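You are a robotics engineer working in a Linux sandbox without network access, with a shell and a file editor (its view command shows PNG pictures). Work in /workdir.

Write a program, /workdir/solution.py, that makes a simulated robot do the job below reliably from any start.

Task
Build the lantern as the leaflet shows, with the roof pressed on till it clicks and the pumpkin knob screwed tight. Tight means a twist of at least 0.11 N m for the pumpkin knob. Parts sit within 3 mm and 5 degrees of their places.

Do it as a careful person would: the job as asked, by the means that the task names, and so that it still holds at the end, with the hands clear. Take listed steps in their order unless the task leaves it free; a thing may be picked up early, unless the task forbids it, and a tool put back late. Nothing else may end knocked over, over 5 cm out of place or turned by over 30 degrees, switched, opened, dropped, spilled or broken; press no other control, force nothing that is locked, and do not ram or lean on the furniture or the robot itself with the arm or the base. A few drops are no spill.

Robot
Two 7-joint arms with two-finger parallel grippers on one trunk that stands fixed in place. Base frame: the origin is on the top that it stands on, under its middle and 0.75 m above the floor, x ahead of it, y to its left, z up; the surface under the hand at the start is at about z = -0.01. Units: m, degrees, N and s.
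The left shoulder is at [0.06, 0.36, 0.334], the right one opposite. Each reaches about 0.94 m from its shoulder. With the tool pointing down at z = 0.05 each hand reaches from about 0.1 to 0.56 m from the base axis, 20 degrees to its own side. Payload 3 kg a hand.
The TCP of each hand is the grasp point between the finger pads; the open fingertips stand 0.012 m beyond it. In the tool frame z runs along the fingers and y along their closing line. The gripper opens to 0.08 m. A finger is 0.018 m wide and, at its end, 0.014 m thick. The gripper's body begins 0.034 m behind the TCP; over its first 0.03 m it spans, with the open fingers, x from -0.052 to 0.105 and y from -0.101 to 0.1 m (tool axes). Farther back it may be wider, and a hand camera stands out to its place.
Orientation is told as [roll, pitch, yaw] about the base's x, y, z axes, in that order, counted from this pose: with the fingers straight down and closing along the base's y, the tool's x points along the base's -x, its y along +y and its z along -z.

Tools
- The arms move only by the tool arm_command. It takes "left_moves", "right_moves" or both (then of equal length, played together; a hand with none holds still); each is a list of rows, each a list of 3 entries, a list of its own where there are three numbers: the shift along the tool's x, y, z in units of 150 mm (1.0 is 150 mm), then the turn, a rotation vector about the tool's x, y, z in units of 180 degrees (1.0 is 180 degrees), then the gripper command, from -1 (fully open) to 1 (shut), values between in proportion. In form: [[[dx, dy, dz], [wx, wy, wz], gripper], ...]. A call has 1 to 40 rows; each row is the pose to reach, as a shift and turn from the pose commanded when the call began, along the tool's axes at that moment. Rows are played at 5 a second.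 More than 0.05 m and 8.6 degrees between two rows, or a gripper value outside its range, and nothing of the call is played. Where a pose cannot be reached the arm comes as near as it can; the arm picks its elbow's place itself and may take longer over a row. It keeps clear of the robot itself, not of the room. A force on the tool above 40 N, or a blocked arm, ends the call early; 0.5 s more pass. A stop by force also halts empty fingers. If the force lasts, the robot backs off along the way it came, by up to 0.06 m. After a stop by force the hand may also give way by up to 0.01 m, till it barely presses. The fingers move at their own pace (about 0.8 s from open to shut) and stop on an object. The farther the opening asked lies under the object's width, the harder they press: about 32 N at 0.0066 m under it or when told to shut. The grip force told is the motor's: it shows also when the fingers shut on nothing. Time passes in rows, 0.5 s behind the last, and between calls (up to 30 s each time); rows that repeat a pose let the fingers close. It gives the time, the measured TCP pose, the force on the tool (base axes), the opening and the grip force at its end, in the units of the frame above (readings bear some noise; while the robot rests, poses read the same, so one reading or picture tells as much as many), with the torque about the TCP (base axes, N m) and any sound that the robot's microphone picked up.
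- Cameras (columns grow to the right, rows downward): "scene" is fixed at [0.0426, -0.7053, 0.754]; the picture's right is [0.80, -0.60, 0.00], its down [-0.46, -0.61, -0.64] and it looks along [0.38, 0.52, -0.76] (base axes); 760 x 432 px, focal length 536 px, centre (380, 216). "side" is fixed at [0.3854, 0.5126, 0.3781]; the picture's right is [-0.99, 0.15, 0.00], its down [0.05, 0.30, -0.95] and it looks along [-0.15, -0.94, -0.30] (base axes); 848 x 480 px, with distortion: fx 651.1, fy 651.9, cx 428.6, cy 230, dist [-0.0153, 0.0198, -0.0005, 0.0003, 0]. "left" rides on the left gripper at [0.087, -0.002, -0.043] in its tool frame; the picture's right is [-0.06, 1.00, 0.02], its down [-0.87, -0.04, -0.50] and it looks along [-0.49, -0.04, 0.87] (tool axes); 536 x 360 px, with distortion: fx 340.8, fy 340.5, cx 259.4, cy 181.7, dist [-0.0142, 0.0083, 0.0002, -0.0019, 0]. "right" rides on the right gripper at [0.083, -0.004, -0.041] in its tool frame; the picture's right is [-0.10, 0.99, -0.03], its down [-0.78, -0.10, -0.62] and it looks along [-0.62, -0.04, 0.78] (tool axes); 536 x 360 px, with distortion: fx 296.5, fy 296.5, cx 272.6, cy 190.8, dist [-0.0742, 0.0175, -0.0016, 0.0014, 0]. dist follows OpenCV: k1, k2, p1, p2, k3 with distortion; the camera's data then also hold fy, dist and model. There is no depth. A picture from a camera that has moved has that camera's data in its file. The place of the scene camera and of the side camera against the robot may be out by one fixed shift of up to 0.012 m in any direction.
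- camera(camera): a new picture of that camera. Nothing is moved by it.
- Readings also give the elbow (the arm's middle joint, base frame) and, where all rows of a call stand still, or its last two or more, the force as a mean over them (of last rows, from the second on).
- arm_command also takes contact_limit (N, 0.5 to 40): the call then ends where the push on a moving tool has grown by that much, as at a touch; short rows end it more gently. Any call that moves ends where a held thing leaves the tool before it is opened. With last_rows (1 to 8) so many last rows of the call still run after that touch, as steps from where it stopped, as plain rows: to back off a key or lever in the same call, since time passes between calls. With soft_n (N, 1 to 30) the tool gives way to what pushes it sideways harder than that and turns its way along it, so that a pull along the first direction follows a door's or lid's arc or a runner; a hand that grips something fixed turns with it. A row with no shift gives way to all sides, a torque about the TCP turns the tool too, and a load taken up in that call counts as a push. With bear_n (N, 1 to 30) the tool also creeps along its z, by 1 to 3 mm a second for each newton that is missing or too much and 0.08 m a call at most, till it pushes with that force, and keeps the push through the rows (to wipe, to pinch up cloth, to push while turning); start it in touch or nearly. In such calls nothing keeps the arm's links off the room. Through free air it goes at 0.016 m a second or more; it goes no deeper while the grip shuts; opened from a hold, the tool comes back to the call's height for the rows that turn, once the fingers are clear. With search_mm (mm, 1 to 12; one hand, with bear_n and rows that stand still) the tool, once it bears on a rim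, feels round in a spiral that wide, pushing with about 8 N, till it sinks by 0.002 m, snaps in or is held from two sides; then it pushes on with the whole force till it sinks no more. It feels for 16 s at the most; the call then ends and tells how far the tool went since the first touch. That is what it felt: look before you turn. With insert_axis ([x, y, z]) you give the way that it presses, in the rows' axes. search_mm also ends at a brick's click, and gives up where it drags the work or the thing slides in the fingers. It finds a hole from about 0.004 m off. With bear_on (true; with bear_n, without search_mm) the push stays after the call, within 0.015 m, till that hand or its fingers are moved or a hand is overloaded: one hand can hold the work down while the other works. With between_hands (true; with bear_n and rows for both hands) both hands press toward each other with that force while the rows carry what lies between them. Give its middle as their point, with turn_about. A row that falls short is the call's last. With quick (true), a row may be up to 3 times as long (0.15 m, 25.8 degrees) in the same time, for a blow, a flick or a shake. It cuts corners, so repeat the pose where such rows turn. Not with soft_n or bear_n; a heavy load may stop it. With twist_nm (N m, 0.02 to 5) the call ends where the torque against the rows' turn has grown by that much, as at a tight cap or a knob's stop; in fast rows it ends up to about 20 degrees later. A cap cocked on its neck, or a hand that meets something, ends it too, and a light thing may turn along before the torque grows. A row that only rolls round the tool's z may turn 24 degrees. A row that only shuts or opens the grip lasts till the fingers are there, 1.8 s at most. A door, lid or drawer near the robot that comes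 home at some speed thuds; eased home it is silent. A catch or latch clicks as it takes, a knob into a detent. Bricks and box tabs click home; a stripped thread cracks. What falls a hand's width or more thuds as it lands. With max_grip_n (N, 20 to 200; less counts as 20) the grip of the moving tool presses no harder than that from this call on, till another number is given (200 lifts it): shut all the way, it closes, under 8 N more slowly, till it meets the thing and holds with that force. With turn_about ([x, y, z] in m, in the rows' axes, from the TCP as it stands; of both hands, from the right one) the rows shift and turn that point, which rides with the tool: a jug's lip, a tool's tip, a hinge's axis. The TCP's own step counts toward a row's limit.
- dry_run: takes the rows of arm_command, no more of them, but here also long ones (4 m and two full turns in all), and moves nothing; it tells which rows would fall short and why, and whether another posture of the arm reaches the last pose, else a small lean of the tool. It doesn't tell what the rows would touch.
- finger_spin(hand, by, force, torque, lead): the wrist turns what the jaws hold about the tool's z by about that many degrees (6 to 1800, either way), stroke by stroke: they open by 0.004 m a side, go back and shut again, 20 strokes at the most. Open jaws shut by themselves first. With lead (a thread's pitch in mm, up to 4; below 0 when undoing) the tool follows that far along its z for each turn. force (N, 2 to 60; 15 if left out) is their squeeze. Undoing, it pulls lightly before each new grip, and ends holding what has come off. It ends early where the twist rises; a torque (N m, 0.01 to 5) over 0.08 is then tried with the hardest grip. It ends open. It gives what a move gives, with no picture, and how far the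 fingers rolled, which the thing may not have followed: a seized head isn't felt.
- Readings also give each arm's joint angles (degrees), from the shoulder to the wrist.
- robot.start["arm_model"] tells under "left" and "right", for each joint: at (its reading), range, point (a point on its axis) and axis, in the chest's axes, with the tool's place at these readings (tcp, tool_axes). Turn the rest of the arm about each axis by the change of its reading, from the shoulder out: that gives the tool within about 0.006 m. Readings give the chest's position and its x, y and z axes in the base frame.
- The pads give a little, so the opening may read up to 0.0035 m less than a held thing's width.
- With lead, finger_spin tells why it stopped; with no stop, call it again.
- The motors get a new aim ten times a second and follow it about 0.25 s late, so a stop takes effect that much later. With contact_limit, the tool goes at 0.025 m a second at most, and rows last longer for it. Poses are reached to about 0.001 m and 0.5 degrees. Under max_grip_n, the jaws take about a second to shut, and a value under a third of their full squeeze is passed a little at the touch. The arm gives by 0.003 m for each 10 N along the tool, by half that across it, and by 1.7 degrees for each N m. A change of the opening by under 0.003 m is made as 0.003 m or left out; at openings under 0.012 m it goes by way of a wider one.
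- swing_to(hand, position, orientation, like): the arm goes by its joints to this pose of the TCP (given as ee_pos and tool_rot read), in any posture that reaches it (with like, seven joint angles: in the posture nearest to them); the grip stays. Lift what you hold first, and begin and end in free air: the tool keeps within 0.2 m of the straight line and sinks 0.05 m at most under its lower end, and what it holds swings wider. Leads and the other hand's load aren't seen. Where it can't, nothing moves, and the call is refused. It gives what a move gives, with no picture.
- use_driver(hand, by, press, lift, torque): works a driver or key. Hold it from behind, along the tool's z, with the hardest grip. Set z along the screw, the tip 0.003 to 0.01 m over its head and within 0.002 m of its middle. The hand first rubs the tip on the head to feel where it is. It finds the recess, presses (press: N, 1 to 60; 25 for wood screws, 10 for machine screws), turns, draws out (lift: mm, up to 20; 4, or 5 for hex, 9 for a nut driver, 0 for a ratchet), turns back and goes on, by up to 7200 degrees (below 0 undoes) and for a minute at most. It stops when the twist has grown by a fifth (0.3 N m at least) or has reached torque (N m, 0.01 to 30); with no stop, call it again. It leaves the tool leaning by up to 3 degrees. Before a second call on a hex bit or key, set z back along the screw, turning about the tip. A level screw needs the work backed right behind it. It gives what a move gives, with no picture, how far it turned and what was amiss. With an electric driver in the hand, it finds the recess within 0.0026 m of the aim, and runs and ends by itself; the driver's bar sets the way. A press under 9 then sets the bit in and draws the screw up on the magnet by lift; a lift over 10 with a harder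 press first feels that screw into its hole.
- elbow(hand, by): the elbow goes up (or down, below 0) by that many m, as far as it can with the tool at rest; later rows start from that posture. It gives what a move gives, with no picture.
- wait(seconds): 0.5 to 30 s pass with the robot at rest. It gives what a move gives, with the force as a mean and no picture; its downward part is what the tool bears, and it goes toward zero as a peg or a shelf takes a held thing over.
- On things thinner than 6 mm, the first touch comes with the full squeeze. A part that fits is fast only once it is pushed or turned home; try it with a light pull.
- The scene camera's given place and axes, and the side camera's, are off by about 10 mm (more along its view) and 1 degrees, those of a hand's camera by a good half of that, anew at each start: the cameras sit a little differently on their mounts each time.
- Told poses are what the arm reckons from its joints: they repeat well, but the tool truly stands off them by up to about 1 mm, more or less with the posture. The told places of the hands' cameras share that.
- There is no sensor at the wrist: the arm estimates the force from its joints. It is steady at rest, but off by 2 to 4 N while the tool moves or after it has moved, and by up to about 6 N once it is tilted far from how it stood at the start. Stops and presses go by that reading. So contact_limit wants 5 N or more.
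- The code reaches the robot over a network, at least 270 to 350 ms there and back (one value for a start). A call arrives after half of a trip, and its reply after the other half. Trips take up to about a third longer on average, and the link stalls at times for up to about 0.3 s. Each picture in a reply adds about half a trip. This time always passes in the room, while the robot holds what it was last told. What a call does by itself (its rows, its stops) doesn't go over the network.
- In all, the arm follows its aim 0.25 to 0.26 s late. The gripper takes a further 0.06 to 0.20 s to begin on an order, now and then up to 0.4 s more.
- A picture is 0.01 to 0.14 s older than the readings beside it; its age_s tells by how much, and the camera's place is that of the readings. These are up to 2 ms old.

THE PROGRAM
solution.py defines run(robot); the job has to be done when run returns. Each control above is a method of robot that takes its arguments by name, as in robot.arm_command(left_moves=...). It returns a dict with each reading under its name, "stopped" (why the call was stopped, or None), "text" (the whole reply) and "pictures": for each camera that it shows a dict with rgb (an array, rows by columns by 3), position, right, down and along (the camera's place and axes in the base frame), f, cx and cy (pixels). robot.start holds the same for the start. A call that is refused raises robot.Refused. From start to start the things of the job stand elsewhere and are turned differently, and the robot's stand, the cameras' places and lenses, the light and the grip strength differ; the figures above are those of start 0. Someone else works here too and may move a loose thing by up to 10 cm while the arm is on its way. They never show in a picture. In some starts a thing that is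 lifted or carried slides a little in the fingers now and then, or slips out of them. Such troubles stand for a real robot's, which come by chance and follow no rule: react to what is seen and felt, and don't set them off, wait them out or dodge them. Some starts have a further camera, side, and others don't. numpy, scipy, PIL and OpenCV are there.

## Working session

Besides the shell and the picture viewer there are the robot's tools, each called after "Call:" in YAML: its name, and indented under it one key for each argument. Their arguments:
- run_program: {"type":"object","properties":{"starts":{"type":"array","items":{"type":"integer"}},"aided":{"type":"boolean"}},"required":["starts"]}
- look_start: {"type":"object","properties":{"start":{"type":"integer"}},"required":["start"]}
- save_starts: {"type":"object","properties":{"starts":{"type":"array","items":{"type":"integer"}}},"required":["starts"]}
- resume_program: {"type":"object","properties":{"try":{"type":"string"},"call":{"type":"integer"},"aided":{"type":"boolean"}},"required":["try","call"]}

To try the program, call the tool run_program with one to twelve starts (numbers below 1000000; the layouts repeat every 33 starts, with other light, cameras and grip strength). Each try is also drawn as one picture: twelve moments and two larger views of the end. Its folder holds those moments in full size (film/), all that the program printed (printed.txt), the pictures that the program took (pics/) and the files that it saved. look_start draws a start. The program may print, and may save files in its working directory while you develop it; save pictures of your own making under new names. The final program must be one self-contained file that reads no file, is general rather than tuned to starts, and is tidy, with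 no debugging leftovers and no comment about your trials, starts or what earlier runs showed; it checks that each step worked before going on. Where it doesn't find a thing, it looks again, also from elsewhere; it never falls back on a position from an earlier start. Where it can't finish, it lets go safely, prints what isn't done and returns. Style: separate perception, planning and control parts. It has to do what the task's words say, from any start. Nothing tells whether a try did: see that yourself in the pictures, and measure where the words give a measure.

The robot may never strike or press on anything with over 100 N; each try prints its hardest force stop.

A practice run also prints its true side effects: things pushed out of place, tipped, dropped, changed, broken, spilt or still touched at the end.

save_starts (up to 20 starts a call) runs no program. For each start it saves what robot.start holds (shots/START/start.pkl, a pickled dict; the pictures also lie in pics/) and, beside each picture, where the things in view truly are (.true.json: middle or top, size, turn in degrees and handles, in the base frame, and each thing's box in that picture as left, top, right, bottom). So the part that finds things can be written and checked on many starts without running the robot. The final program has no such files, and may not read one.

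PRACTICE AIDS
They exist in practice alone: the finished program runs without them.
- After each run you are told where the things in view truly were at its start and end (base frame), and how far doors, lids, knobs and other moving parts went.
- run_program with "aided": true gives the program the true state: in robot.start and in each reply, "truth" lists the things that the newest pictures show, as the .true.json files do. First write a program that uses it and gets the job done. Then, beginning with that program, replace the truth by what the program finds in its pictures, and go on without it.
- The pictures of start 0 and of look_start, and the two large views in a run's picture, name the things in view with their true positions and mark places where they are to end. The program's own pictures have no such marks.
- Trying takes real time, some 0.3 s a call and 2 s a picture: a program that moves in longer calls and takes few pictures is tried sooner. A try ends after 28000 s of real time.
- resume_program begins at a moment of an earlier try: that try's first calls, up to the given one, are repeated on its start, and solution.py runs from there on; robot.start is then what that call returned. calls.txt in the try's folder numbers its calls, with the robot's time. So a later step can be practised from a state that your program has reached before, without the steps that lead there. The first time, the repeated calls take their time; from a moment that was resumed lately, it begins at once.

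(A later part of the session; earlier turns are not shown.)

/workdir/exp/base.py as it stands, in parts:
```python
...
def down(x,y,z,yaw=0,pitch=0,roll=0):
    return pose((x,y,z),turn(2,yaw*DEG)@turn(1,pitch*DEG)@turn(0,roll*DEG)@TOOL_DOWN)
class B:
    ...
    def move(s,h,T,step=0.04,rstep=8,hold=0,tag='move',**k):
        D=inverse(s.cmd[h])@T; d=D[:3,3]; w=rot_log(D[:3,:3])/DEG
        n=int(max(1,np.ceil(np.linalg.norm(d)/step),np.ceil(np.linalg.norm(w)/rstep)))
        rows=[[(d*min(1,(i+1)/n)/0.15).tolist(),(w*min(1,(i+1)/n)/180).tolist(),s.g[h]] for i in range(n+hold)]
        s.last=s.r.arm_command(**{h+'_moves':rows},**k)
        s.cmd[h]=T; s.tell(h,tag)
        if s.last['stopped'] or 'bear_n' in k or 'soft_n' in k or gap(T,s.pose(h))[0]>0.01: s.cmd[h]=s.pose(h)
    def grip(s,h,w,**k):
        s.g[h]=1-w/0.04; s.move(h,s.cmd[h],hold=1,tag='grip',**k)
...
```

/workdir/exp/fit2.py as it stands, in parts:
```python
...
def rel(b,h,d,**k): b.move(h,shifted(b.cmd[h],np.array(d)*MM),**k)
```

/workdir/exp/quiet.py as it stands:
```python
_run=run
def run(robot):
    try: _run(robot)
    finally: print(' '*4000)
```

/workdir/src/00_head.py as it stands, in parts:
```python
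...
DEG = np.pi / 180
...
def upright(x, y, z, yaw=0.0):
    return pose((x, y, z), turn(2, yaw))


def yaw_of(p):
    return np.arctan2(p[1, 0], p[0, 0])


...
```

```bash
cd /workdir; ./pr 480 | sed "s/'name': //;s/'centre': //"; tail -22 runs/009*/calls.txt | tr '\n' ';'
```

```text
move 288.6 [ 0.328 -0.1437 0.1569] err [-0.2 0.1 -0.1] [ 0.03 -0.09 -0.5 ] F [-1.6, 0.7, 2.2] [0.0, -0.06, -0.01] g 0.0297 28.3 
 fine 290.2 [ 0.3281 -0.1437 0.1568] err [-0.3 0.2 -0.3] [ 0.07 -0.19 -0.5 ] F [-1.3, 0.1, 2.2] [0.06, -0.07, -0.02] g 0.0297 28.3 
probe 292.2 [ 0.3282 -0.1437 0.1556] err [-0.2 0.2 0. ] [ 0.07 -0.19 -0.5 ] F [-1.3, -0.1, 2.4] [0.05, -0.04, 0.01] g 0.0297 28.8 
probe 293.7 [ 0.3282 -0.1438 0.1539] err [-0.2 0.1 -0.2] [ 0.07 -0.19 -0.5 ] F [-0.9, 0.0, 1.9] [0.07, -0.03, 0.03] g 0.0297 28.8 
probe 295.1 [ 0.3281 -0.1439 0.1523] err [-0.3 -0. -0.3] [ 0.07 -0.19 -0.5 ] F [-0.6, 0.2, 1.8] [0.03, -0.05, 0.09] g 0.0297 28.4 
probe 296.6 [ 0.3281 -0.1434 0.1509] err [-0.3 0.5 -0.2] [ 0.16 -0.15 -0.5 ] F [-1.8, 1.6, 1.0] [0.08, -0.07, 0.06] g 0.0297 27.9 
probe 298.0 [ 0.3281 -0.1434 0.1509] err [-0.3 0.5 1.3] [ 0.07 -0.19 -0.5 ] F [-1.2, 0.6, 4.3] [0.1, -0.06, 0.06] g 0.0297 28.4 
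 {'pumpkin knob', [0.328, -0.143, 0.152], 'yaw': 173.0, 'tilt': 0, 'foot_top_z': [0.137, 0.166]}
turn 300.4 [ 0.3281 -0.1434 0.1508] err [-0.3 0.5 1.2] [-0.03 -0.28 -0.2 ] F [-1.5, -0.3, 4.2] [0.19, -0.01, 0.17] g 0.0297 28.5 
 {'pumpkin knob', [0.328, -0.143, 0.151], 'yaw': 133.0, 'tilt': 0, 'foot_top_z': [0.137, 0.166]}
turn 302.6 [ 0.3281 -0.1434 0.1506] err [-0.3 0.5 1. ] [ 0.12 -0.04 -0.6 ] F [0.4, -0.9, 4.3] [0.21, 0.04, 0.07] g 0.0297 28.3 
 {'pumpkin knob', [0.328, -0.143, 0.151], 'yaw': 93.0, 'tilt': 0, 'foot_top_z': [0.137, 0.166]}
turn 304.8 [ 0.3281 -0.1434 0.1505] err [-0.3 0.5 0.9] [ 0.13 -0.11 -0.5 ] F [0.0, -0.2, 3.7] [0.13, 0.01, 0.18] g 0.0297 28.0 
 {'pumpkin knob', [0.328, -0.143, 0.151], 'yaw': 53.0, 'tilt': 0, 'foot_top_z': [0.137, 0.166]}
turn 307.0 [ 0.3281 -0.1434 0.1504] err [-0.3 0.5 0.8] [ 0.1 -0.17 -0.6 ] F [-3.3, 1.6, 5.2] [0.08, 0.0, 0.12] g 0.0297 28.4 
 {'pumpkin knob', [0.328, -0.143, 0.151], 'yaw': 13.0, 'tilt': 0, 'foot_top_z': [0.137, 0.166]}
turn 309.3 [ 0.328 -0.1434 0.1503] err [-0.4 0.5 0.7] [ 0.03 -0.19 -0.3 ] F [0.9, 0.2, 2.3] [0.01, 0.07, 0.08] g 0.0297 28.0 
 {'pumpkin knob', [0.328, -0.143, 0.151], 'yaw': -27.0, 'tilt': 0, 'foot_top_z': [0.136, 0.165]}
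grip 310.7 [ 0.3288 -0.144 0.1494] err [ 0.4 -0.1 -0.2] [ 0.03 -0.19 -0.3 ] F [0.8, 0.3, 1.7] [-0.11, 0.04, 0.09] g 0.0396 0.2 
 {'lantern frame', [0.328, -0.143, 0.039], 'yaw': -30.0, 'tilt': 0, 'foot_top_z': [-0.007, 0.085]}
 {'pumpkin knob', [0.328, -0.143, 0.151], 'yaw': -27.0, 'tilt': 0, 'foot_top_z': [0.136, 0.165]}
move 312.1 [ 0.3288 -0.1436 0.1505] err [ 0.4 0.3 -0.1] [ 0.03 -0.19 -0.3 ] F [0.4, 0.1, 0.6] [-0.09, 0.02, 0.0] g 0.0396 0.1 
spin 342.0 [ 0.3283 -0.1433 0.1493] err [-0.1 0.6 -1.3] [ 0.33 0.01 -1. ] F [-0.6, -0.2, 0.4] [0.0, -0.12, -0.15] g 0.0459 0.1 {'fingers rolled': 360.0, 'strokes': 4}
 {'lantern frame', [0.328, -0.143, 0.039], 'yaw': -30.0, 'tilt': 0, 'foot_top_z': [-0.007, 0.085]}
 {'pumpkin knob', [0.328, -0.143, 0.15], 'yaw': -28.0, 'tilt': 0, 'foot_top_z': [0.135, 0.164]}
spin 371.3 [ 0.3282 -0.1434 0.1478] err [-0.2 0.5 -2.8] [ 0.73 -0.19 -1.1 ] F [-0.2, -0.2, 0.4] [0.11, 0.02, -0.08] g 0.0459 0.0 {'fingers rolled': 360.0, 'strokes': 4}
 {'lantern frame', [0.328, -0.143, 0.039], 'yaw': -30.0, 'tilt': 0, 'foot_top_z': [-0.007, 0.085]}
 {'pumpkin knob', [0.328, -0.143, 0.149], 'yaw': -29.0, 'tilt': 0, 'foot_top_z': [0.134, 0.163]}
spin 401.5 [ 0.3277 -0.1435 0.1469] err [-0.7 0.4 -3.7] [ 1.53 0.21 -1.01] F [0.7, -0.3, -0.1] [-0.05, 0.1, -0.06] g 0.0459 0.2 {'fingers rolled': 360.0, 'strokes': 4}
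 {'lantern frame', [0.328, -0.143, 0.039], 'yaw': -30.0, 'tilt': 0, 'foot_top_z': [-0.007, 0.085]}
 {'pumpkin knob', [0.328, -0.143, 0.148], 'yaw': -30.0, 'tilt': 0, 'foot_top_z': [0.133, 0.162]}
spin 431.5 [ 0.3277 -0.1436 0.1463] err [-0.7 0.3 -4.3] [ 2.24 0.39 -1.61] F [-0.2, -0.5, -0.5] [-0.05, -0.04, -0.1] g 0.0459 0.0 {'fingers rolled': 360.0, 'strokes': 4}
 {'lantern frame', [0.328, -0.143, 0.039], 'yaw': -30.0, 'tilt': 0, 'foot_top_z': [-0.007, 0.085]}
 {'pumpkin knob', [0.328, -0.143, 0.147], 'yaw': -33.0, 'tilt': 0, 'foot_top_z': [0.132, 0.161]}
spin 461.7 [ 0.3279 -0.1438 0.146 ] err [-0.5 0.1 -4.6] [ 3.33 0.08 -1.81] F [-0.5, 0.5, 0.3] [-0.11, -0.02, 0.01] g 0.0459 0.1 {'fingers rolled': 360.0, 'strokes': 4}
 {'lantern frame', [0.328, -0.143, 0.039], 'yaw': -30.0, 'tilt': 0, 'foot_top_z': [-0.007, 0.085]}
 {'pumpkin knob', [0.328, -0.143, 0.146], 'yaw': -34.0, 'tilt': 0, 'foot_top_z': [0.131, 0.16]}
spin 488.6 [ 0.3282 -0.1439 0.1464] err [-0.2 -0. -4.2] [ 2.74 -2.6 90.97] F [-0.8, 0.1, -0.1] [-0.03, 0.01, -0.24] g 0.0459 0.1 {'stopped': 'the twist at the wrist rose to the torque asked for', 'fingers rolled': 139.0, 'strokes': 4}
 {'lantern frame', [0.328, -0.143, 0.039], 'yaw': -30.0, 'tilt': 0, 'foot_top_z': [-0.007, 0.085]}
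 {'pumpkin knob', [0.328, -0.143, 0.146], 'yaw': -176.0, 'tilt': 0, 'foot_top_z': [0.131, 0.16]}
spin 501.3 [ 0.3281 -0.1439 0.1462] err [-0.3 -0. -4.4] [ 2.85 -2.6 86.58] F [-0.5, 0.4, 0.0] [-0.05, -0.06, -0.05] g 0.0459 0.1 {'stopped': 'the twist at the wrist rose to the torque asked for', 'fingers rolled': 2.0, 'strokes': 2}
 {'lantern frame', [0.328, -0.143, 0.039], 'yaw': -30.0, 'tilt': 0, 'foot_top_z': [-0.007, 0.085]}
 {'pumpkin knob', [0.328, -0.143, 0.146], 'yaw': 178.0, 'tilt': 0, 'foot_top_z': [0.131, 0.16]}
spin 514.0 [ 0.3281 -0.1438 0.1459] err [-0.3 0.1 -4.7] [ 3.05 -2.54 82.49] F [-0.3, -1.1, -1.1] [0.0, -0.09, -0.07] g 0.0468 0.0 {'stopped': 'the twist at the wrist rose to the torque asked for', 'fingers rolled': 2.0, 'strokes': 2}
 {'lantern frame', [0.328, -0.143, 0.039], 'yaw': -30.0, 'tilt': 0, 'foot_top_z': [-0.007, 0.085]}
 {'pumpkin knob', [0.328, -0.143, 0.146], 'yaw': 176.0, 'tilt': 0, 'foot_top_z': [0.131, 0.16]}
 
187 290.6 s camera;188 292.2 s arm_command;189 293.7 s arm_command;190 295.1 s arm_command;191 296.6 s arm_command;192 298.0 s arm_command;193 300.4 s arm_command;194 302.6 s arm_command;195 304.8 s arm_command;196 307.0 s arm_command;197 309.3 s arm_command;198 310.7 s arm_command;199 312.1 s arm_command;200 342.0 s finger_spin;201 371.3 s finger_spin;202 401.5 s finger_spin;203 431.5 s finger_spin;204 461.7 s finger_spin;205 488.6 s finger_spin;206 501.3 s finger_spin;207 514.0 s finger_spin;208 514.3 s camera;
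```

```bash
cd /workdir; cat > exp/e3.py <<'E'
def run(robot):
    b=B(robot); h='left'; tell=b.tell
    def short(h,tag):
        T={t['name']:t for t in b.last['truth']}
        print(tag,'cmd %.1f'%(yaw_of(b.cmd[h])/DEG-180),'yaw',b.last[h+'_tool_rot'][2],'Fz',b.last[h+'_contact_force'][2],'Tz',b.last[h+'_torque'][2],b.last[h+'_gripper_width'],b.last[h+'_gripper_force'],'knob',T['pumpkin knob']['yaw'],'frame',T['lantern frame']['yaw'],b.last.get('heard',''),b.last['stopped'] or '')
    b.tell=short
    b.move(h,down(.328,-.1437,.1452,-90),hold=2); b.move(h,down(.328,-.1437,.1452,20),hold=2); b.grip(h,0,max_grip_n=30)
    b.move(h,b.cmd[h]@upright(0,0,0,90*DEG),hold=2,tag='turn')
    for i in range(22):
        b.move(h,b.cmd[h]@upright(0,0,0,4*DEG),hold=3,tag='turn')
    b.grip(h,.045); b.grip(h,0,max_grip_n=200); rel(b,h,[0,0,-5],hold=2)
    for i in range(12):
        b.move(h,b.cmd[h]@upright(0,0,0,4*DEG),hold=3,tag='turn')
    b.grip(h,.045)
E
cat src/00_head.py src/30_arm.py exp/base.py exp/fit2.py exp/e3.py exp/quiet.py > solution.py
```

```text
(no output)
```

Call:
resume_program:
  try: "runs/009_start2"
  call: 204
  aided: true

```text
start 2: the program ran to its end; ended at 538 s after 42 calls; force stops 0; side effects: none; picture: runs/010_start2/film.png
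truly, at the start (base frame, m): lantern frame middle [0.328, -0.143, 0.039], turned -30.0 degrees; battery candle middle [0.143, -0.075, 0.028], turned 46.0 degrees; orange pane middle [0.27, 0.025, 0.037], turned 84.0 degrees; green pane middle [0.366, 0.015, 0.037], turned 84.0 degrees; purple pane middle [0.407, 0.01, 0.037], turned -96.0 degrees; yellow pane middle [0.316, 0.02, 0.037], turned -96.0 degrees; lantern roof middle [0.332, -0.311, 0.024], turned -100.0 degrees; pumpkin knob middle [0.176, -0.197, 0.007], turned 163.0 degrees; lantern leaflet middle [0.593, -0.085, 0.125], turned -77.0 degrees; skeleton arm middle [0.316, -0.529, 0.088], turned -84.0 degrees; skeleton leaflet middle [0.527, -0.667, 0.125], turned -79.0 degrees; thumb knob middle [0.417, 0.125, 0.012], turned 98.0 degrees; limb holder middle [0.272, -0.537, 0.028], turned -84.0 degrees; pane holder middle [0.341, 0.018, 0.002], turned -96.0 degrees; sweet dish middle [0.435, 0.253, 0.007], turned 97.0 degrees; green spider leg middle [0.337, 0.211, 0.025], turned -84.0 degrees
truly, at the end (base frame, m): lantern frame middle [0.328, -0.143, 0.039], turned -30.0 degrees; orange pane middle [0.369, -0.168, 0.045], turned 60.0 degrees; purple pane middle [0.286, -0.12, 0.045], turned -120.0 degrees; yellow pane middle [0.305, -0.185, 0.045], turned -30.0 degrees; lantern roof middle [0.328, -0.143, 0.109], turned -120.0 degrees; pumpkin knob middle [0.328, -0.143, 0.146], turned 173.0 degrees; pane holder middle [0.341, 0.017, 0.002], turned -96.0 degrees; lantern leaflet middle [0.593, -0.085, 0.125], turned -77.0 degrees; thumb knob middle [0.417, 0.125, 0.012], turned 98.0 degrees; green spider leg middle [0.295, 0.207, 0.025], turned -84.0 degrees; green spider leg middle [0.253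, 0.203, 0.025], turned -84.0 degrees; green spider leg middle [0.337, 0.211, 0.025], turned -84.0 degrees; green spider leg middle [0.211, 0.198, 0.025], turned -84.0 degrees; skeleton arm middle [0.316, -0.529, 0.088], turned -84.0 degrees; green leg holder middle [0.271, 0.233, 0.005], turned -84.0 degrees; limb holder middle [0.272, -0.537, 0.028], turned -84.0 degrees
```

```bash
cd /workdir; ./pr 200
```

```text
move cmd -90.0 yaw -90.0 Fz -0.3 Tz -0.04 0.0459 0.0 knob -34.0 frame -30.0 
move cmd -340.0 yaw 20.1 Fz -0.7 Tz 0.01 0.0459 0.0 knob -34.0 frame -30.0 
grip cmd -340.0 yaw 20.1 Fz -0.7 Tz -0.01 0.0297 28.2 knob -34.0 frame -30.0 
turn cmd -70.0 yaw -70.2 Fz 0.6 Tz -0.09 0.0297 28.7 knob -124.0 frame -30.0 
turn cmd -74.0 yaw -73.7 Fz -0.8 Tz -0.11 0.0297 28.3 knob -128.0 frame -30.0 
turn cmd -78.0 yaw -77.8 Fz -0.3 Tz -0.1 0.0297 27.8 knob -132.0 frame -30.0 
turn cmd -82.0 yaw -81.8 Fz -0.1 Tz -0.05 0.0297 27.9 knob -136.0 frame -30.0 
turn cmd -86.0 yaw -85.9 Fz 0.1 Tz -0.03 0.0297 27.7 knob -140.0 frame -30.0 
turn cmd -90.0 yaw -89.8 Fz 0.7 Tz -0.02 0.0297 28.2 knob -144.0 frame -30.0 
turn cmd -94.0 yaw -93.9 Fz -0.5 Tz -0.11 0.0297 28.6 knob -148.0 frame -30.0 
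turn cmd -98.0 yaw -97.8 Fz -0.2 Tz -0.16 0.0297 28.4 knob -152.0 frame -30.0 
turn cmd -102.0 yaw -101.8 Fz 0.0 Tz -0.12 0.0297 27.9 knob -156.0 frame -30.0 
turn cmd -106.0 yaw -105.8 Fz 0.3 Tz -0.08 0.0297 28.9 knob -160.0 frame -30.0 
turn cmd -110.0 yaw -109.7 Fz 0.9 Tz 0.02 0.0297 27.8 knob -164.0 frame -30.0 
turn cmd -114.0 yaw -113.8 Fz 0.3 Tz -0.01 0.0297 28.1 knob -168.0 frame -30.0 
turn cmd -118.0 yaw -117.9 Fz 0.6 Tz 0.0 0.0297 27.9 knob -172.0 frame -30.0 
turn cmd -122.0 yaw -121.6 Fz -0.7 Tz 0.01 0.0297 28.4 knob -176.0 frame -30.0 
turn cmd -126.0 yaw -125.7 Fz -0.4 Tz 0.1 0.0297 28.4 knob -180.0 frame -30.0 
turn cmd -130.0 yaw -129.6 Fz 0.0 Tz 0.18 0.0297 28.3 knob 176.0 frame -30.0 
turn cmd -134.0 yaw -133.2 Fz 0.3 Tz 0.28 0.0297 28.1 knob 173.0 frame -30.0 
turn cmd -138.0 yaw -137.2 Fz 1.7 Tz 0.45 0.0297 28.5 knob 173.0 frame -30.0 
turn cmd -142.0 yaw -141.3 Fz 1.6 Tz 0.19 0.0297 27.9 knob 173.0 frame -30.0 
turn cmd -146.0 yaw -145.6 Fz 0.8 Tz 0.08 0.0297 28.6 knob 173.0 frame -30.0 
turn cmd -150.0 yaw -149.6 Fz 1.8 Tz -0.09 0.0297 28.5 knob 173.0 frame -30.0 
turn cmd -154.0 yaw -153.3 Fz 0.0 Tz 0.12 0.0297 28.3 knob 173.0 frame -30.0 
turn cmd -158.0 yaw -156.9 Fz 1.2 Tz 0.37 0.0297 28.3 knob 173.0 frame -30.0 
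grip cmd -158.0 yaw -158.0 Fz 0.4 Tz -0.16 0.0447 0.1 knob 173.0 frame -30.0 
grip cmd -158.0 yaw -158.0 Fz 0.6 Tz -0.16 0.0297 35.8 knob 173.0 frame -30.0 
move cmd -158.0 yaw -158.0 Fz 13.0 Tz -0.13 0.0297 35.7 knob 173.0 frame -30.0 
turn cmd -162.0 yaw -160.9 Fz 11.6 Tz 0.47 0.0297 35.7 knob 173.0 frame -30.0 
turn cmd -166.0 yaw -165.0 Fz 9.4 Tz 0.49 0.0297 36.3 knob 173.0 frame -30.0 
turn cmd -170.0 yaw -169.1 Fz 9.9 Tz 0.45 0.0297 36.2 knob 173.0 frame -30.0 
turn cmd -174.0 yaw -173.1 Fz 10.8 Tz 0.36 0.0297 36.5 knob 173.0 frame -30.0 
turn cmd -178.0 yaw -176.8 Fz 10.4 Tz 0.55 0.0297 35.7 knob 173.0 frame -30.0 
turn cmd -182.0 yaw 179.5 Fz 9.6 Tz 0.6 0.0297 35.9 knob 173.0 frame -30.0 
turn cmd -186.0 yaw 175.4 Fz 10.1 Tz 0.56 0.0297 36.2 knob 173.0 frame -30.0 
turn cmd -190.0 yaw 170.7 Fz 10.2 Tz 0.5 0.0297 35.9 knob 173.0 frame -30.0 
turn cmd -194.0 yaw 166.7 Fz 11.4 Tz 0.45 0.0297 35.5 knob 173.0 frame -30.0 
turn cmd -198.0 yaw 162.9 Fz 10.0 Tz 0.5 0.0297 36.0 knob 173.0 frame -30.0 
turn cmd -202.0 yaw 159.5 Fz 9.8 Tz 0.73 0.0297 36.3 knob 173.0 frame -30.0 
turn cmd -206.0 yaw 155.1 Fz 10.0 Tz 0.51 0.0297 35.5 knob 173.0 frame -30.0 
grip cmd -206.0 yaw 155.1 Fz 0.2 Tz 0.0 0.0447 0.0 knob 173.0 frame -30.0 
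 
```

```bash
cd /workdir && ls -la . src exp && cat src/00_head.py src/10_shapes.py src/12_parts.py
```

```text
.:
total 88
drwxr-xr-x  9 agent agent  4096 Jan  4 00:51 .
drwxr-xr-x 22 root  root   4096 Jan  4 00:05 ..
-rw-r--r--  1 agent agent  5608 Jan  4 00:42 dims.py
drwxr-xr-x  2 agent agent  4096 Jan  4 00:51 exp
-rw-r--r--  1 agent agent   703 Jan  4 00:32 mont.py
drwxr-xr-x  2 agent agent  4096 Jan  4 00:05 pics
-rwxr-xr-x  1 agent agent   135 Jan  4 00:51 pr
drwxr-xr-x 10 agent agent  4096 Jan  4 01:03 runs
drwxr-xr-x 40 agent agent  4096 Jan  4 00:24 shots
-rw-r--r--  1 agent agent 12763 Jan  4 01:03 solution.py
drwxr-xr-x  2 agent agent  4096 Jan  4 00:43 src
drwxr-xr-x  3 agent agent  4096 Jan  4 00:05 start0
-rw-r--r--  1 agent agent   254 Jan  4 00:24 t1.py
-rw-r--r--  1 agent agent  1003 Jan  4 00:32 t2.py
-rw-r--r--  1 agent agent  1696 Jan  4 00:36 t3.py
-rw-r--r--  1 agent agent   571 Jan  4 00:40 t4.py
-rw-r--r--  1 agent agent  1296 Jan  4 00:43 t5.py
drwxr-xr-x  2 agent agent  4096 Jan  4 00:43 v

exp:
total 32
drwxr-xr-x 2 agent agent 4096 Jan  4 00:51 .
drwxr-xr-x 9 agent agent 4096 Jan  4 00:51 ..
-rw-r--r-- 1 agent agent 2805 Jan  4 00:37 base.py
-rw-r--r-- 1 agent agent 1362 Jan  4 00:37 e1.py
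-rw-r--r-- 1 agent agent 2039 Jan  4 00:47 e2.py
-rw-r--r-- 1 agent agent  916 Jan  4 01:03 e3.py
-rw-r--r-- 1 agent agent 1739 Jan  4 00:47 fit2.py
-rw-r--r-- 1 agent agent   75 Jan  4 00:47 quiet.py

src:
total 40
drwxr-xr-x 2 agent agent 4096 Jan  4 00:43 .
drwxr-xr-x 9 agent agent 4096 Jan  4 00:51 ..
-rw-r--r-- 1 agent agent 2624 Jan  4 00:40 00_head.py
-rw-r--r-- 1 agent agent 4124 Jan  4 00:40 10_shapes.py
-rw-r--r-- 1 agent agent   74 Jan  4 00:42 12_parts.py
-rw-r--r-- 1 agent agent 6437 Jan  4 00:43 20_view.py
-rw-r--r-- 1 agent agent 4604 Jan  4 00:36 30_arm.py
"""Builds the toy lantern: candle, four panes, roof and pumpkin knob.

The file has four parts: geometry, perception, planning and control.
Lengths are in metres and angles in radians, except where the robot is spoken to.
"""
import itertools

import cv2
import numpy as np
from scipy import ndimage
from scipy.spatial import ConvexHull
from scipy.spatial.transform import Rotation

# ======================================================================================
# GEOMETRY
# ======================================================================================

MM = 0.001
DEG = np.pi / 180
HANDS = ("left", "right")
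UP = np.array([0.0, 0.0, 1.0])
TOOL_DOWN = np.diag([-1.0, 1.0, -1.0])


def other(hand):
    return HANDS[1 - HANDS.index(hand)]


def wrap(angle, period=2 * np.pi):
    return (angle + period / 2) % period - period / 2


def unit(v):
    return v / np.maximum(np.linalg.norm(v, axis=-1, keepdims=True), 1e-12)


def turn(axis, angle):
    """Rotation matrices about coordinate axis 0, 1 or 2; the angle may be an array."""
    c, s = np.cos(angle), np.sin(angle)
    i, j = (axis + 1) % 3, (axis + 2) % 3
    rot = np.zeros(np.shape(angle) + (3, 3))
    rot[..., axis, axis] = 1
    rot[..., i, i], rot[..., j, j], rot[..., i, j], rot[..., j, i] = c, c, -s, s
    return rot


def rot_exp(vector):
    return Rotation.from_rotvec(vector).as_matrix()


def rot_log(rot):
    return Rotation.from_matrix(rot).as_rotvec()


def pose(position=(0, 0, 0), rot=np.eye(3)):
    """4 x 4 poses from positions and rotations."""
    position, rot = np.asarray(position, float), np.asarray(rot, float)
    out = np.zeros(np.broadcast_shapes(position.shape[:-1], rot.shape[:-2]) + (4, 4))
    out[..., :3, :3], out[..., :3, 3], out[..., 3, 3] = rot, position, 1
    return out


def inverse(p):
    rot = np.swapaxes(p[..., :3, :3], -1, -2)
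    return pose(-(rot @ p[..., :3, 3:])[..., 0], rot)


def apply(p, points):
    return np.asarray(points) @ p[:3, :3].T + p[:3, 3]


def shifted(p, shift):
    """The pose moved along the base's axes."""
    return pose(p[..., :3, 3] + shift, p[..., :3, :3])


def nudge(step):
    """The pose for a step of three shifts and a rotation vector."""
    return pose(step[:3], rot_exp(step[3:]))


def upright(x, y, z, yaw=0.0):
    return pose((x, y, z), turn(2, yaw))


def yaw_of(p):
    return np.arctan2(p[1, 0], p[0, 0])


def lean_of(p):
    return np.arccos(np.clip(p[2, 2], -1, 1))


def gap(a, b):
    """Distance and angle between two poses."""
    return (np.linalg.norm(a[:3, 3] - b[:3, 3]),
            np.linalg.norm(rot_log(a[:3, :3].T @ b[:3, :3])))


class Solid:
    """A convex piece of a part, with its colour."""

    def __init__(self, colour, corners):
        self.colour, self.corners = colour, np.asarray(corners, float)
        hull = ConvexHull(self.corners)
        self.planes = np.unique(hull.equations.round(7), axis=0)
        face, k = np.nonzero(hull.neighbors > np.arange(len(hull.simplices))[:, None])
        sides = np.stack([hull.equations[face], hull.equations[hull.neighbors[face, k]]], 1)
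        ends = np.stack([hull.simplices[face, (k + 1) % 3], hull.simplices[face, (k + 2) % 3]], 1)
        bent = (sides[:, 0, :3] * sides[:, 1, :3]).sum(1) < 1 - 1e-7
        self.sides, self.edges = sides[bent], self.corners[ends[bent]]

    def outline(self, eye, spacing):
        """Points of the outline as seen from the eye, and the outward direction at each."""
        facing = self.sides @ np.append(eye, 1) > 0
        rim = facing[:, 0] != facing[:, 1]
        start, along = self.edges[rim, 0], self.edges[rim, 1] - self.edges[rim, 0]
        normal = np.cross(along, unit(start - eye))
        length = np.linalg.norm(normal, axis=1)
        normal = unit(normal) * np.sign((normal * self.sides[rim, :, :3].sum(1)).sum(1))[:, None]
        marks = np.arange(spacing / 2, length.sum(), spacing)
        edge = np.searchsorted(np.cumsum(length), marks).clip(0, len(length) - 1)
        share = 1 - (np.cumsum(length)[edge] - marks) / length[edge]
        return start[edge] + share[:, None] * along[edge], normal[edge]

    def entry(self, eye, points):
        """Where the rays to the points enter the solid, as a share of the way (inf: nowhere)."""
        height = self.planes @ np.append(eye, 1)
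        rate = (points - eye) @ self.planes[:, :3].T + 1e-15
        share = -height / rate
        first = np.where(rate < 0, share, 0).max(1)
        last = np.where(rate > 0, share, np.inf).min(1)
        return np.where(first < last, first, np.inf)


class Shape:
    """A part as a set of solids. Its origin is the middle of its foot, with z up."""

    def __init__(self, *solids):
        self.solids = solids
        corners = np.vstack([s.corners for s in solids])
        self.low, self.high = corners.min(0), corners.max(0)
        self.middle = (self.low + self.high) / 2
        self.radius = np.linalg.norm(corners - self.middle, axis=1).max()

    def first_hit(self, eye, points):
        """For each ray: the share of the way at which it meets the shape, and the colour there."""
        shares = np.array([s.entry(eye, points) for s in self.solids])
        return shares.min(0), np.array([s.colour for s in self.solids])[shares.argmin(0)]

    def hides(self, eye, points):
        near = np.linalg.norm(np.cross(unit(points - eye), self.middle - eye), axis=1) < self.radius
        near[near] = self.first_hit(eye, points[near])[0] < 1
        return near

    def outline(self, eye, spacing, rim):
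        """The visible colour borders: points, outward directions and the colours inside."""
        pieces = [s.outline(eye, spacing) for s in self.solids]
        points, outward = (np.vstack(x) for x in zip(*pieces))
        colours = np.concatenate([np.full(len(p[0]), s.colour) for p, s in zip(pieces, self.solids)])
        for beside in (0.05 * rim, rim):
            share, colour = self.first_hit(eye, points + beside * outward)
            shown = np.isinf(share) | ((share > 0.98) & (colour != colours))
            points, outward, colours = points[shown], outward[shown], colours[shown]
        return points, outward, colours


def block(colour, xs, ys, zs, yaw=0.0):
    return Solid(colour, np.array(list(itertools.product(xs, ys, zs))) @ turn(2, yaw).T)


def turned(colour, profile, sides=32):
    """A solid of revolution from (radius, height) pairs."""
    angles = np.arange(sides) * 2 * np.pi / sides
    return Solid(colour, [(r * np.cos(a), r * np.sin(a), z) for r, z in profile for a in angles])


def squared(colour, profile):
    """A solid with a square section from (half width, height) pairs."""
    return Solid(colour, [(x * w, y * w, z) for w, z in profile for x in (-1, 1) for y in (-1, 1)])


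BLACK, STEEL, ORANGE, YELLOW, GREEN, PURPLE, CREAM, GOLD, WOOD = range(9)
```

```bash
cd /workdir && cat src/20_view.py src/30_arm.py
```

```text
# ======================================================================================
# PERCEPTION
# ======================================================================================

def ramp(x, zero, one):
    return np.clip((x - zero) / (one - zero), 0, 1)


def sample(image, pixels, border=cv2.BORDER_REPLICATE):
    """Bilinear look-up at an array of (column, row) pairs."""
    flat = np.asarray(pixels, np.float32).reshape(-1, 2)
    grid = np.pad(flat, ((0, -len(flat) % 256 or 256), (0, 0))).reshape(-1, 256, 2)
    values = cv2.remap(image, grid, None, cv2.INTER_LINEAR, borderMode=border)
    return values.reshape((-1,) + image.shape[2:])[:len(flat)].reshape(pixels.shape[:-1] + image.shape[2:])


class View:
    """One picture, undistorted and balanced so that the table top is (1, 1, 1)."""

    # colour: (hue, hue tolerance, least saturation, most saturation)
    HUES = {ORANGE: (19, 13, 0.62, 2), YELLOW: (47, 13, 0.55, 2), GREEN: (100, 32, 0.38, 2),
            PURPLE: (275, 32, 0.33, 2), CREAM: (45, 25, 0.13, 0.5), GOLD: (42, 22, 0.45, 2),
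            WOOD: (27, 15, 0.33, 0.85)}

    def __init__(self, picture, camera, tool=None):
        self.camera, self.tool = camera, tool
        self.lens = np.array([[picture["f"], 0, picture["cx"] - 0.5],
                              [0, picture.get("fy", picture["f"]), picture["cy"] - 0.5], [0, 0, 1]])
        axes = np.stack([picture["right"], picture["down"], picture["along"]], axis=1)
        self.told = pose(picture["position"], Rotation.from_matrix(axes).as_matrix())
        self.height, self.width = picture["rgb"].shape[:2]
        maps = cv2.initUndistortRectifyMap(self.lens, np.asarray(picture.get("dist", np.zeros(5)), float),
                                           None, self.lens, (self.width, self.height), cv2.CV_32FC1)
        self.raw = cv2.remap(np.asarray(picture["rgb"], np.uint8), *maps, cv2.INTER_CUBIC,
                             borderMode=cv2.BORDER_REPLICATE)
        self.white = self._table_colour()
        self.balls = np.zeros((0, 4))
        self.cache = {}

    def _table_colour(self):
        pixels = np.stack(np.meshgrid(np.arange(2, self.width, 4), np.arange(2, self.height, 4)), -1)
        colours = cv2.blur(self.raw, (4, 4))[2::4, 2::4].reshape(-1, 3).astype(float)
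        spots = self.on_level(self.told, pixels.reshape(-1, 2), 0.0)
        top = colours.max(1)
        grey = (np.ptp(colours, axis=1) < 0.3 * top) & (top > 0.55 * np.percentile(top, 80))
        table = grey & (abs(spots[:, 0] - 0.27) < 0.18) & (abs(spots[:, 1]) < 0.7)
        chosen = next(m for m in (table, grey, top >= 0) if m.sum() > 300)
        return np.median(colours[chosen], axis=0).clip(10).astype(np.float32)

    def image(self):
        if "image" not in self.cache:
            self.cache["image"] = cv2.GaussianBlur(self.raw / self.white, (0, 0), 0.6)
        return self.cache["image"]

    def likeness(self, colour):
        """For each pixel, from 0 to 1, how much it looks like the colour."""
        if colour not in self.cache:
            hue, saturation, value = cv2.split(cv2.cvtColor(self.image(), cv2.COLOR_RGB2HSV))
            if colour == BLACK:
                like = ramp(value, 0.9, 0.45) * ramp(saturation * value, 0.2, 0.1)
            elif colour == STEEL:
                like = ramp(value, 0.35, 0.9) * ramp(saturation, 0.35, 0.2)
            else:
                middle, tolerance, least, most = self.HUES[colour]
                like = (ramp(abs(wrap(hue - middle, 360)), 1.25 * tolerance, 0.75 * tolerance)
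                        * ramp(saturation, 0.7 * least, 1.2 * least)
                        * ramp(saturation, 1.15 * most, 0.9 * most) * ramp(value, 0.1, 0.22))
            self.cache[colour] = like.astype(np.float32)
        return self.cache[colour]

    def project(self, camera, points):
        """Pixels of the points, and whether they lie in the picture."""
        local = (points - camera[:3, 3]) @ camera[:3, :3]
        pixels = local[..., :2] / np.maximum(local[..., 2:], 0.01) * np.diag(self.lens)[:2] + self.lens[:2, 2]
        inside = ((local[..., 2] > 0.02) & (pixels > 3).all(-1)
                  & (pixels < (self.width - 4, self.height - 4)).all(-1))
        return pixels, inside

    def rays(self, camera, pixels):
        plane = (pixels - self.lens[:2, 2]) / np.diag(self.lens)[:2]
        return plane @ camera[:3, :2].T + camera[:3, 2]

    def on_level(self, camera, pixels, z):
        rays = self.rays(camera, pixels)
        return camera[:3, 3] + rays * (z - camera[2, 3]) / np.minimum(rays[..., 2:], -0.01)

    def robot_hides(self, eye, points):
        return balls_hide(self.balls, eye, points)

    def borders(self, pixels, normals, colours, reach):
        """Looks along each normal for the border of the colour inside: (offset, confidence)."""
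        steps = np.arange(-reach - 3, reach + 3.1, 0.5)
        line = pixels[:, None] + steps[:, None] * normals[:, None]
        across = (normals[:, ::-1] * (1.2, -1.2))[:, None]
        band = np.stack([line - across, line, line + across])
        profile = sample(self.image(), band).mean(0)
        like = np.zeros(line.shape[:2])
        for colour in np.unique(colours):
            like[colours == colour] = sample(self.likeness(colour), band[:, colours == colour]).mean(0)
        slope = np.linalg.norm(profile[:, 6:-4] - profile[:, 4:-6], axis=2)
        before, here, after = slope[:, :-2], slope[:, 1:-1], slope[:, 2:]
        contrast = np.maximum(like[:, 1:-11], like[:, 3:-9]) - np.minimum(like[:, 9:-3], like[:, 11:-1])
        strength = ramp(contrast, 0.05, 0.5) * here / (here + 0.08) * ((here >= before) & (here > after))
        best = (strength * np.exp(-0.7 * (steps[6:-6] / reach) ** 2)).argmax(1)
        before, here, after, strength = (x[np.arange(len(best)), best] for x in (before, here, after, strength))
        fine = 0.25 * (after - before) / np.maximum(2 * here - before - after, 1e-6)
        return steps[6:-6][best] + fine.clip(-0.5, 0.5), strength


def balls_hide(balls, eye, points):
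    """Whether any of the balls (x, y, z, radius) lies between the eye and each point."""
    centres = balls[:, :3] - eye
    reach = np.linalg.norm(points - eye, axis=-1, keepdims=True)
    along = ((points - eye) / reach) @ centres.T
    aside = (centres ** 2).sum(1) - along ** 2
    return ((aside < balls[:, 3] ** 2) & (along > 0.03) & (along < reach)).any(-1)


# ======================================================================================
# PLANNING
# ======================================================================================

class Kinematics:
    """One arm. Joint vectors follow its Denavit-Hartenberg table, not the readings."""

    UPPER, FORE, CRANK, WRIST, TOOL = 0.316, 0.384, 0.0825, 0.088, 0.207
    TABLE = ((0, 0, 0), (0, 0, -90), (0, UPPER, 90), (CRANK, 0, 90),
             (-CRANK, FORE, -90), (0, 0, 90), (WRIST, 0, 90))
    ZERO = np.array([0, 0, 0, 0, 0, 180, 0]) * DEG
    FLANGE = pose((0, 0, TOOL), turn(2, np.pi))

    def __init__(self, hand, start):
        model = start["arm_model"][hand]
        self.shoulder = np.add(start["chest position"], model["point"][0])
        mirror = np.sign(model["axis"][0][2])
        self.signs = np.array([mirror, 1, mirror, -1, mirror, -1, mirror])
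        ends = self.from_reading(np.transpose(model["range"]))
        self.low, self.high = ends.min(0), ends.max(0)
        self.links = [pose((a, 0, 0), turn(0, twist * DEG)) @ pose((0, 0, d))
                      for a, d, twist in self.TABLE]

    def from_reading(self, degrees):
        return np.asarray(degrees) * DEG * self.signs + self.ZERO

    def to_reading(self, q):
        return (q - self.ZERO) * self.signs / DEG

    def frames(self, q):
        """Poses of the seven links and the tool, shaped (..., 8, 4, 4)."""
        frame, out = pose(self.shoulder), []
        for i, link in enumerate(self.links):
            frame = frame @ link @ pose(rot=turn(2, q[..., i]))
            out.append(frame)
        return np.stack(out + [frame @ self.FLANGE], axis=-3)

    def tool(self, q):
        return self.frames(q)[..., 7, :, :]

    def margin(self, q):
        """The angle left to the nearest joint limit."""
        return np.minimum(q - self.low, self.high - q).min(-1)

    def solve(self, tools, step=4 * DEG):
        """All postures for the tool poses, sampled over the last joint: (pose index, joints)."""
        a, d3, d5 = self.CRANK, self.UPPER, self.FORE
        rolls = np.arange(self.low[6] + step / 2, self.high[6], step)
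        index = np.repeat(np.arange(len(tools)), len(rolls))
        q7 = np.tile(rolls, len(tools))
        last = (tools @ inverse(self.FLANGE))[index]
        rot6 = last[:, :3, :3] @ turn(2, -q7) @ turn(0, -np.pi / 2)
        to_shoulder = self.shoulder - last[:, :3, 3] + self.WRIST * rot6[:, :, 0]
        v = np.einsum("nij,ni->nj", rot6, to_shoulder)
        k_cos, k_sin = d3 * d5 - a * a, -a * (d3 + d5)
        bend = ((v ** 2).sum(1) - 2 * a * a - d3 * d3 - d5 * d5) / (2 * np.hypot(k_cos, k_sin))
        q4 = np.arctan2(k_sin, k_cos) - np.arccos(np.clip(bend, -1, 1))
        u, w = a - a * np.cos(q4) - d3 * np.sin(q4), a * np.sin(q4) - d5 - d3 * np.cos(q4)
        ok = (abs(bend) < 1) & (abs(v[:, 2]) < u) & (q4 > self.low[3])
        index, q7, q4, rot6, v, u, w = (x[ok] for x in (index, q7, q4, rot6, v, u, w))
        found = []
        twist = np.arcsin(v[:, 2] / u)
        for q5 in (twist, wrap(np.pi - twist)):
            q6 = np.arctan2(w, u * np.cos(q5)) - np.arctan2(v[:, 1], v[:, 0])
            rot3 = (rot6 @ turn(2, -q6) @ turn(0, -np.pi / 2) @ turn(2, -q5) @ turn(0, np.pi / 2)
                    @ turn(2, -q4) @ turn(0, -np.pi / 2))
            for s in (1, -1):
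                found.append(np.stack([np.arctan2(s * rot3[:, 1, 2], s * rot3[:, 0, 2]),
                                       s * np.arccos(np.clip(rot3[:, 2, 2], -1, 1)),
                                       np.arctan2(s * rot3[:, 2, 1], -s * rot3[:, 2, 0]),
                                       q4, q5, q6 % (2 * np.pi), q7], axis=1))
        q, index = np.concatenate(found), np.tile(index, 4)
        ok = self.margin(q) > 0
        return index[ok], q[ok]

    def follow(self, q, tools, rounds=4):
        """The postures nearest to q that reach the tool poses, and whether they do."""
        for remaining in range(rounds, -1, -1):
            frames = self.frames(q)
            now = frames[:, 7]
            spin = 0.5 * np.cross(now[:, :3, :3], tools[:, :3, :3], axis=1).sum(2)
            error = np.hstack([tools[:, :3, 3] - now[:, :3, 3], spin])
            if not remaining:
                return q, np.linalg.norm(error, axis=1) < MM
            axes = frames[:, :7, :3, 2]
            jac = np.concatenate([np.cross(axes, now[:, None, :3, 3] - frames[:, :7, :3, 3]), axes], 2)
            gram = np.swapaxes(jac, 1, 2) @ jac + 1e-5 * np.eye(6)
            q = q + np.clip((jac @ np.linalg.solve(gram, error[..., None]))[..., 0], -0.3, 0.3)
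```

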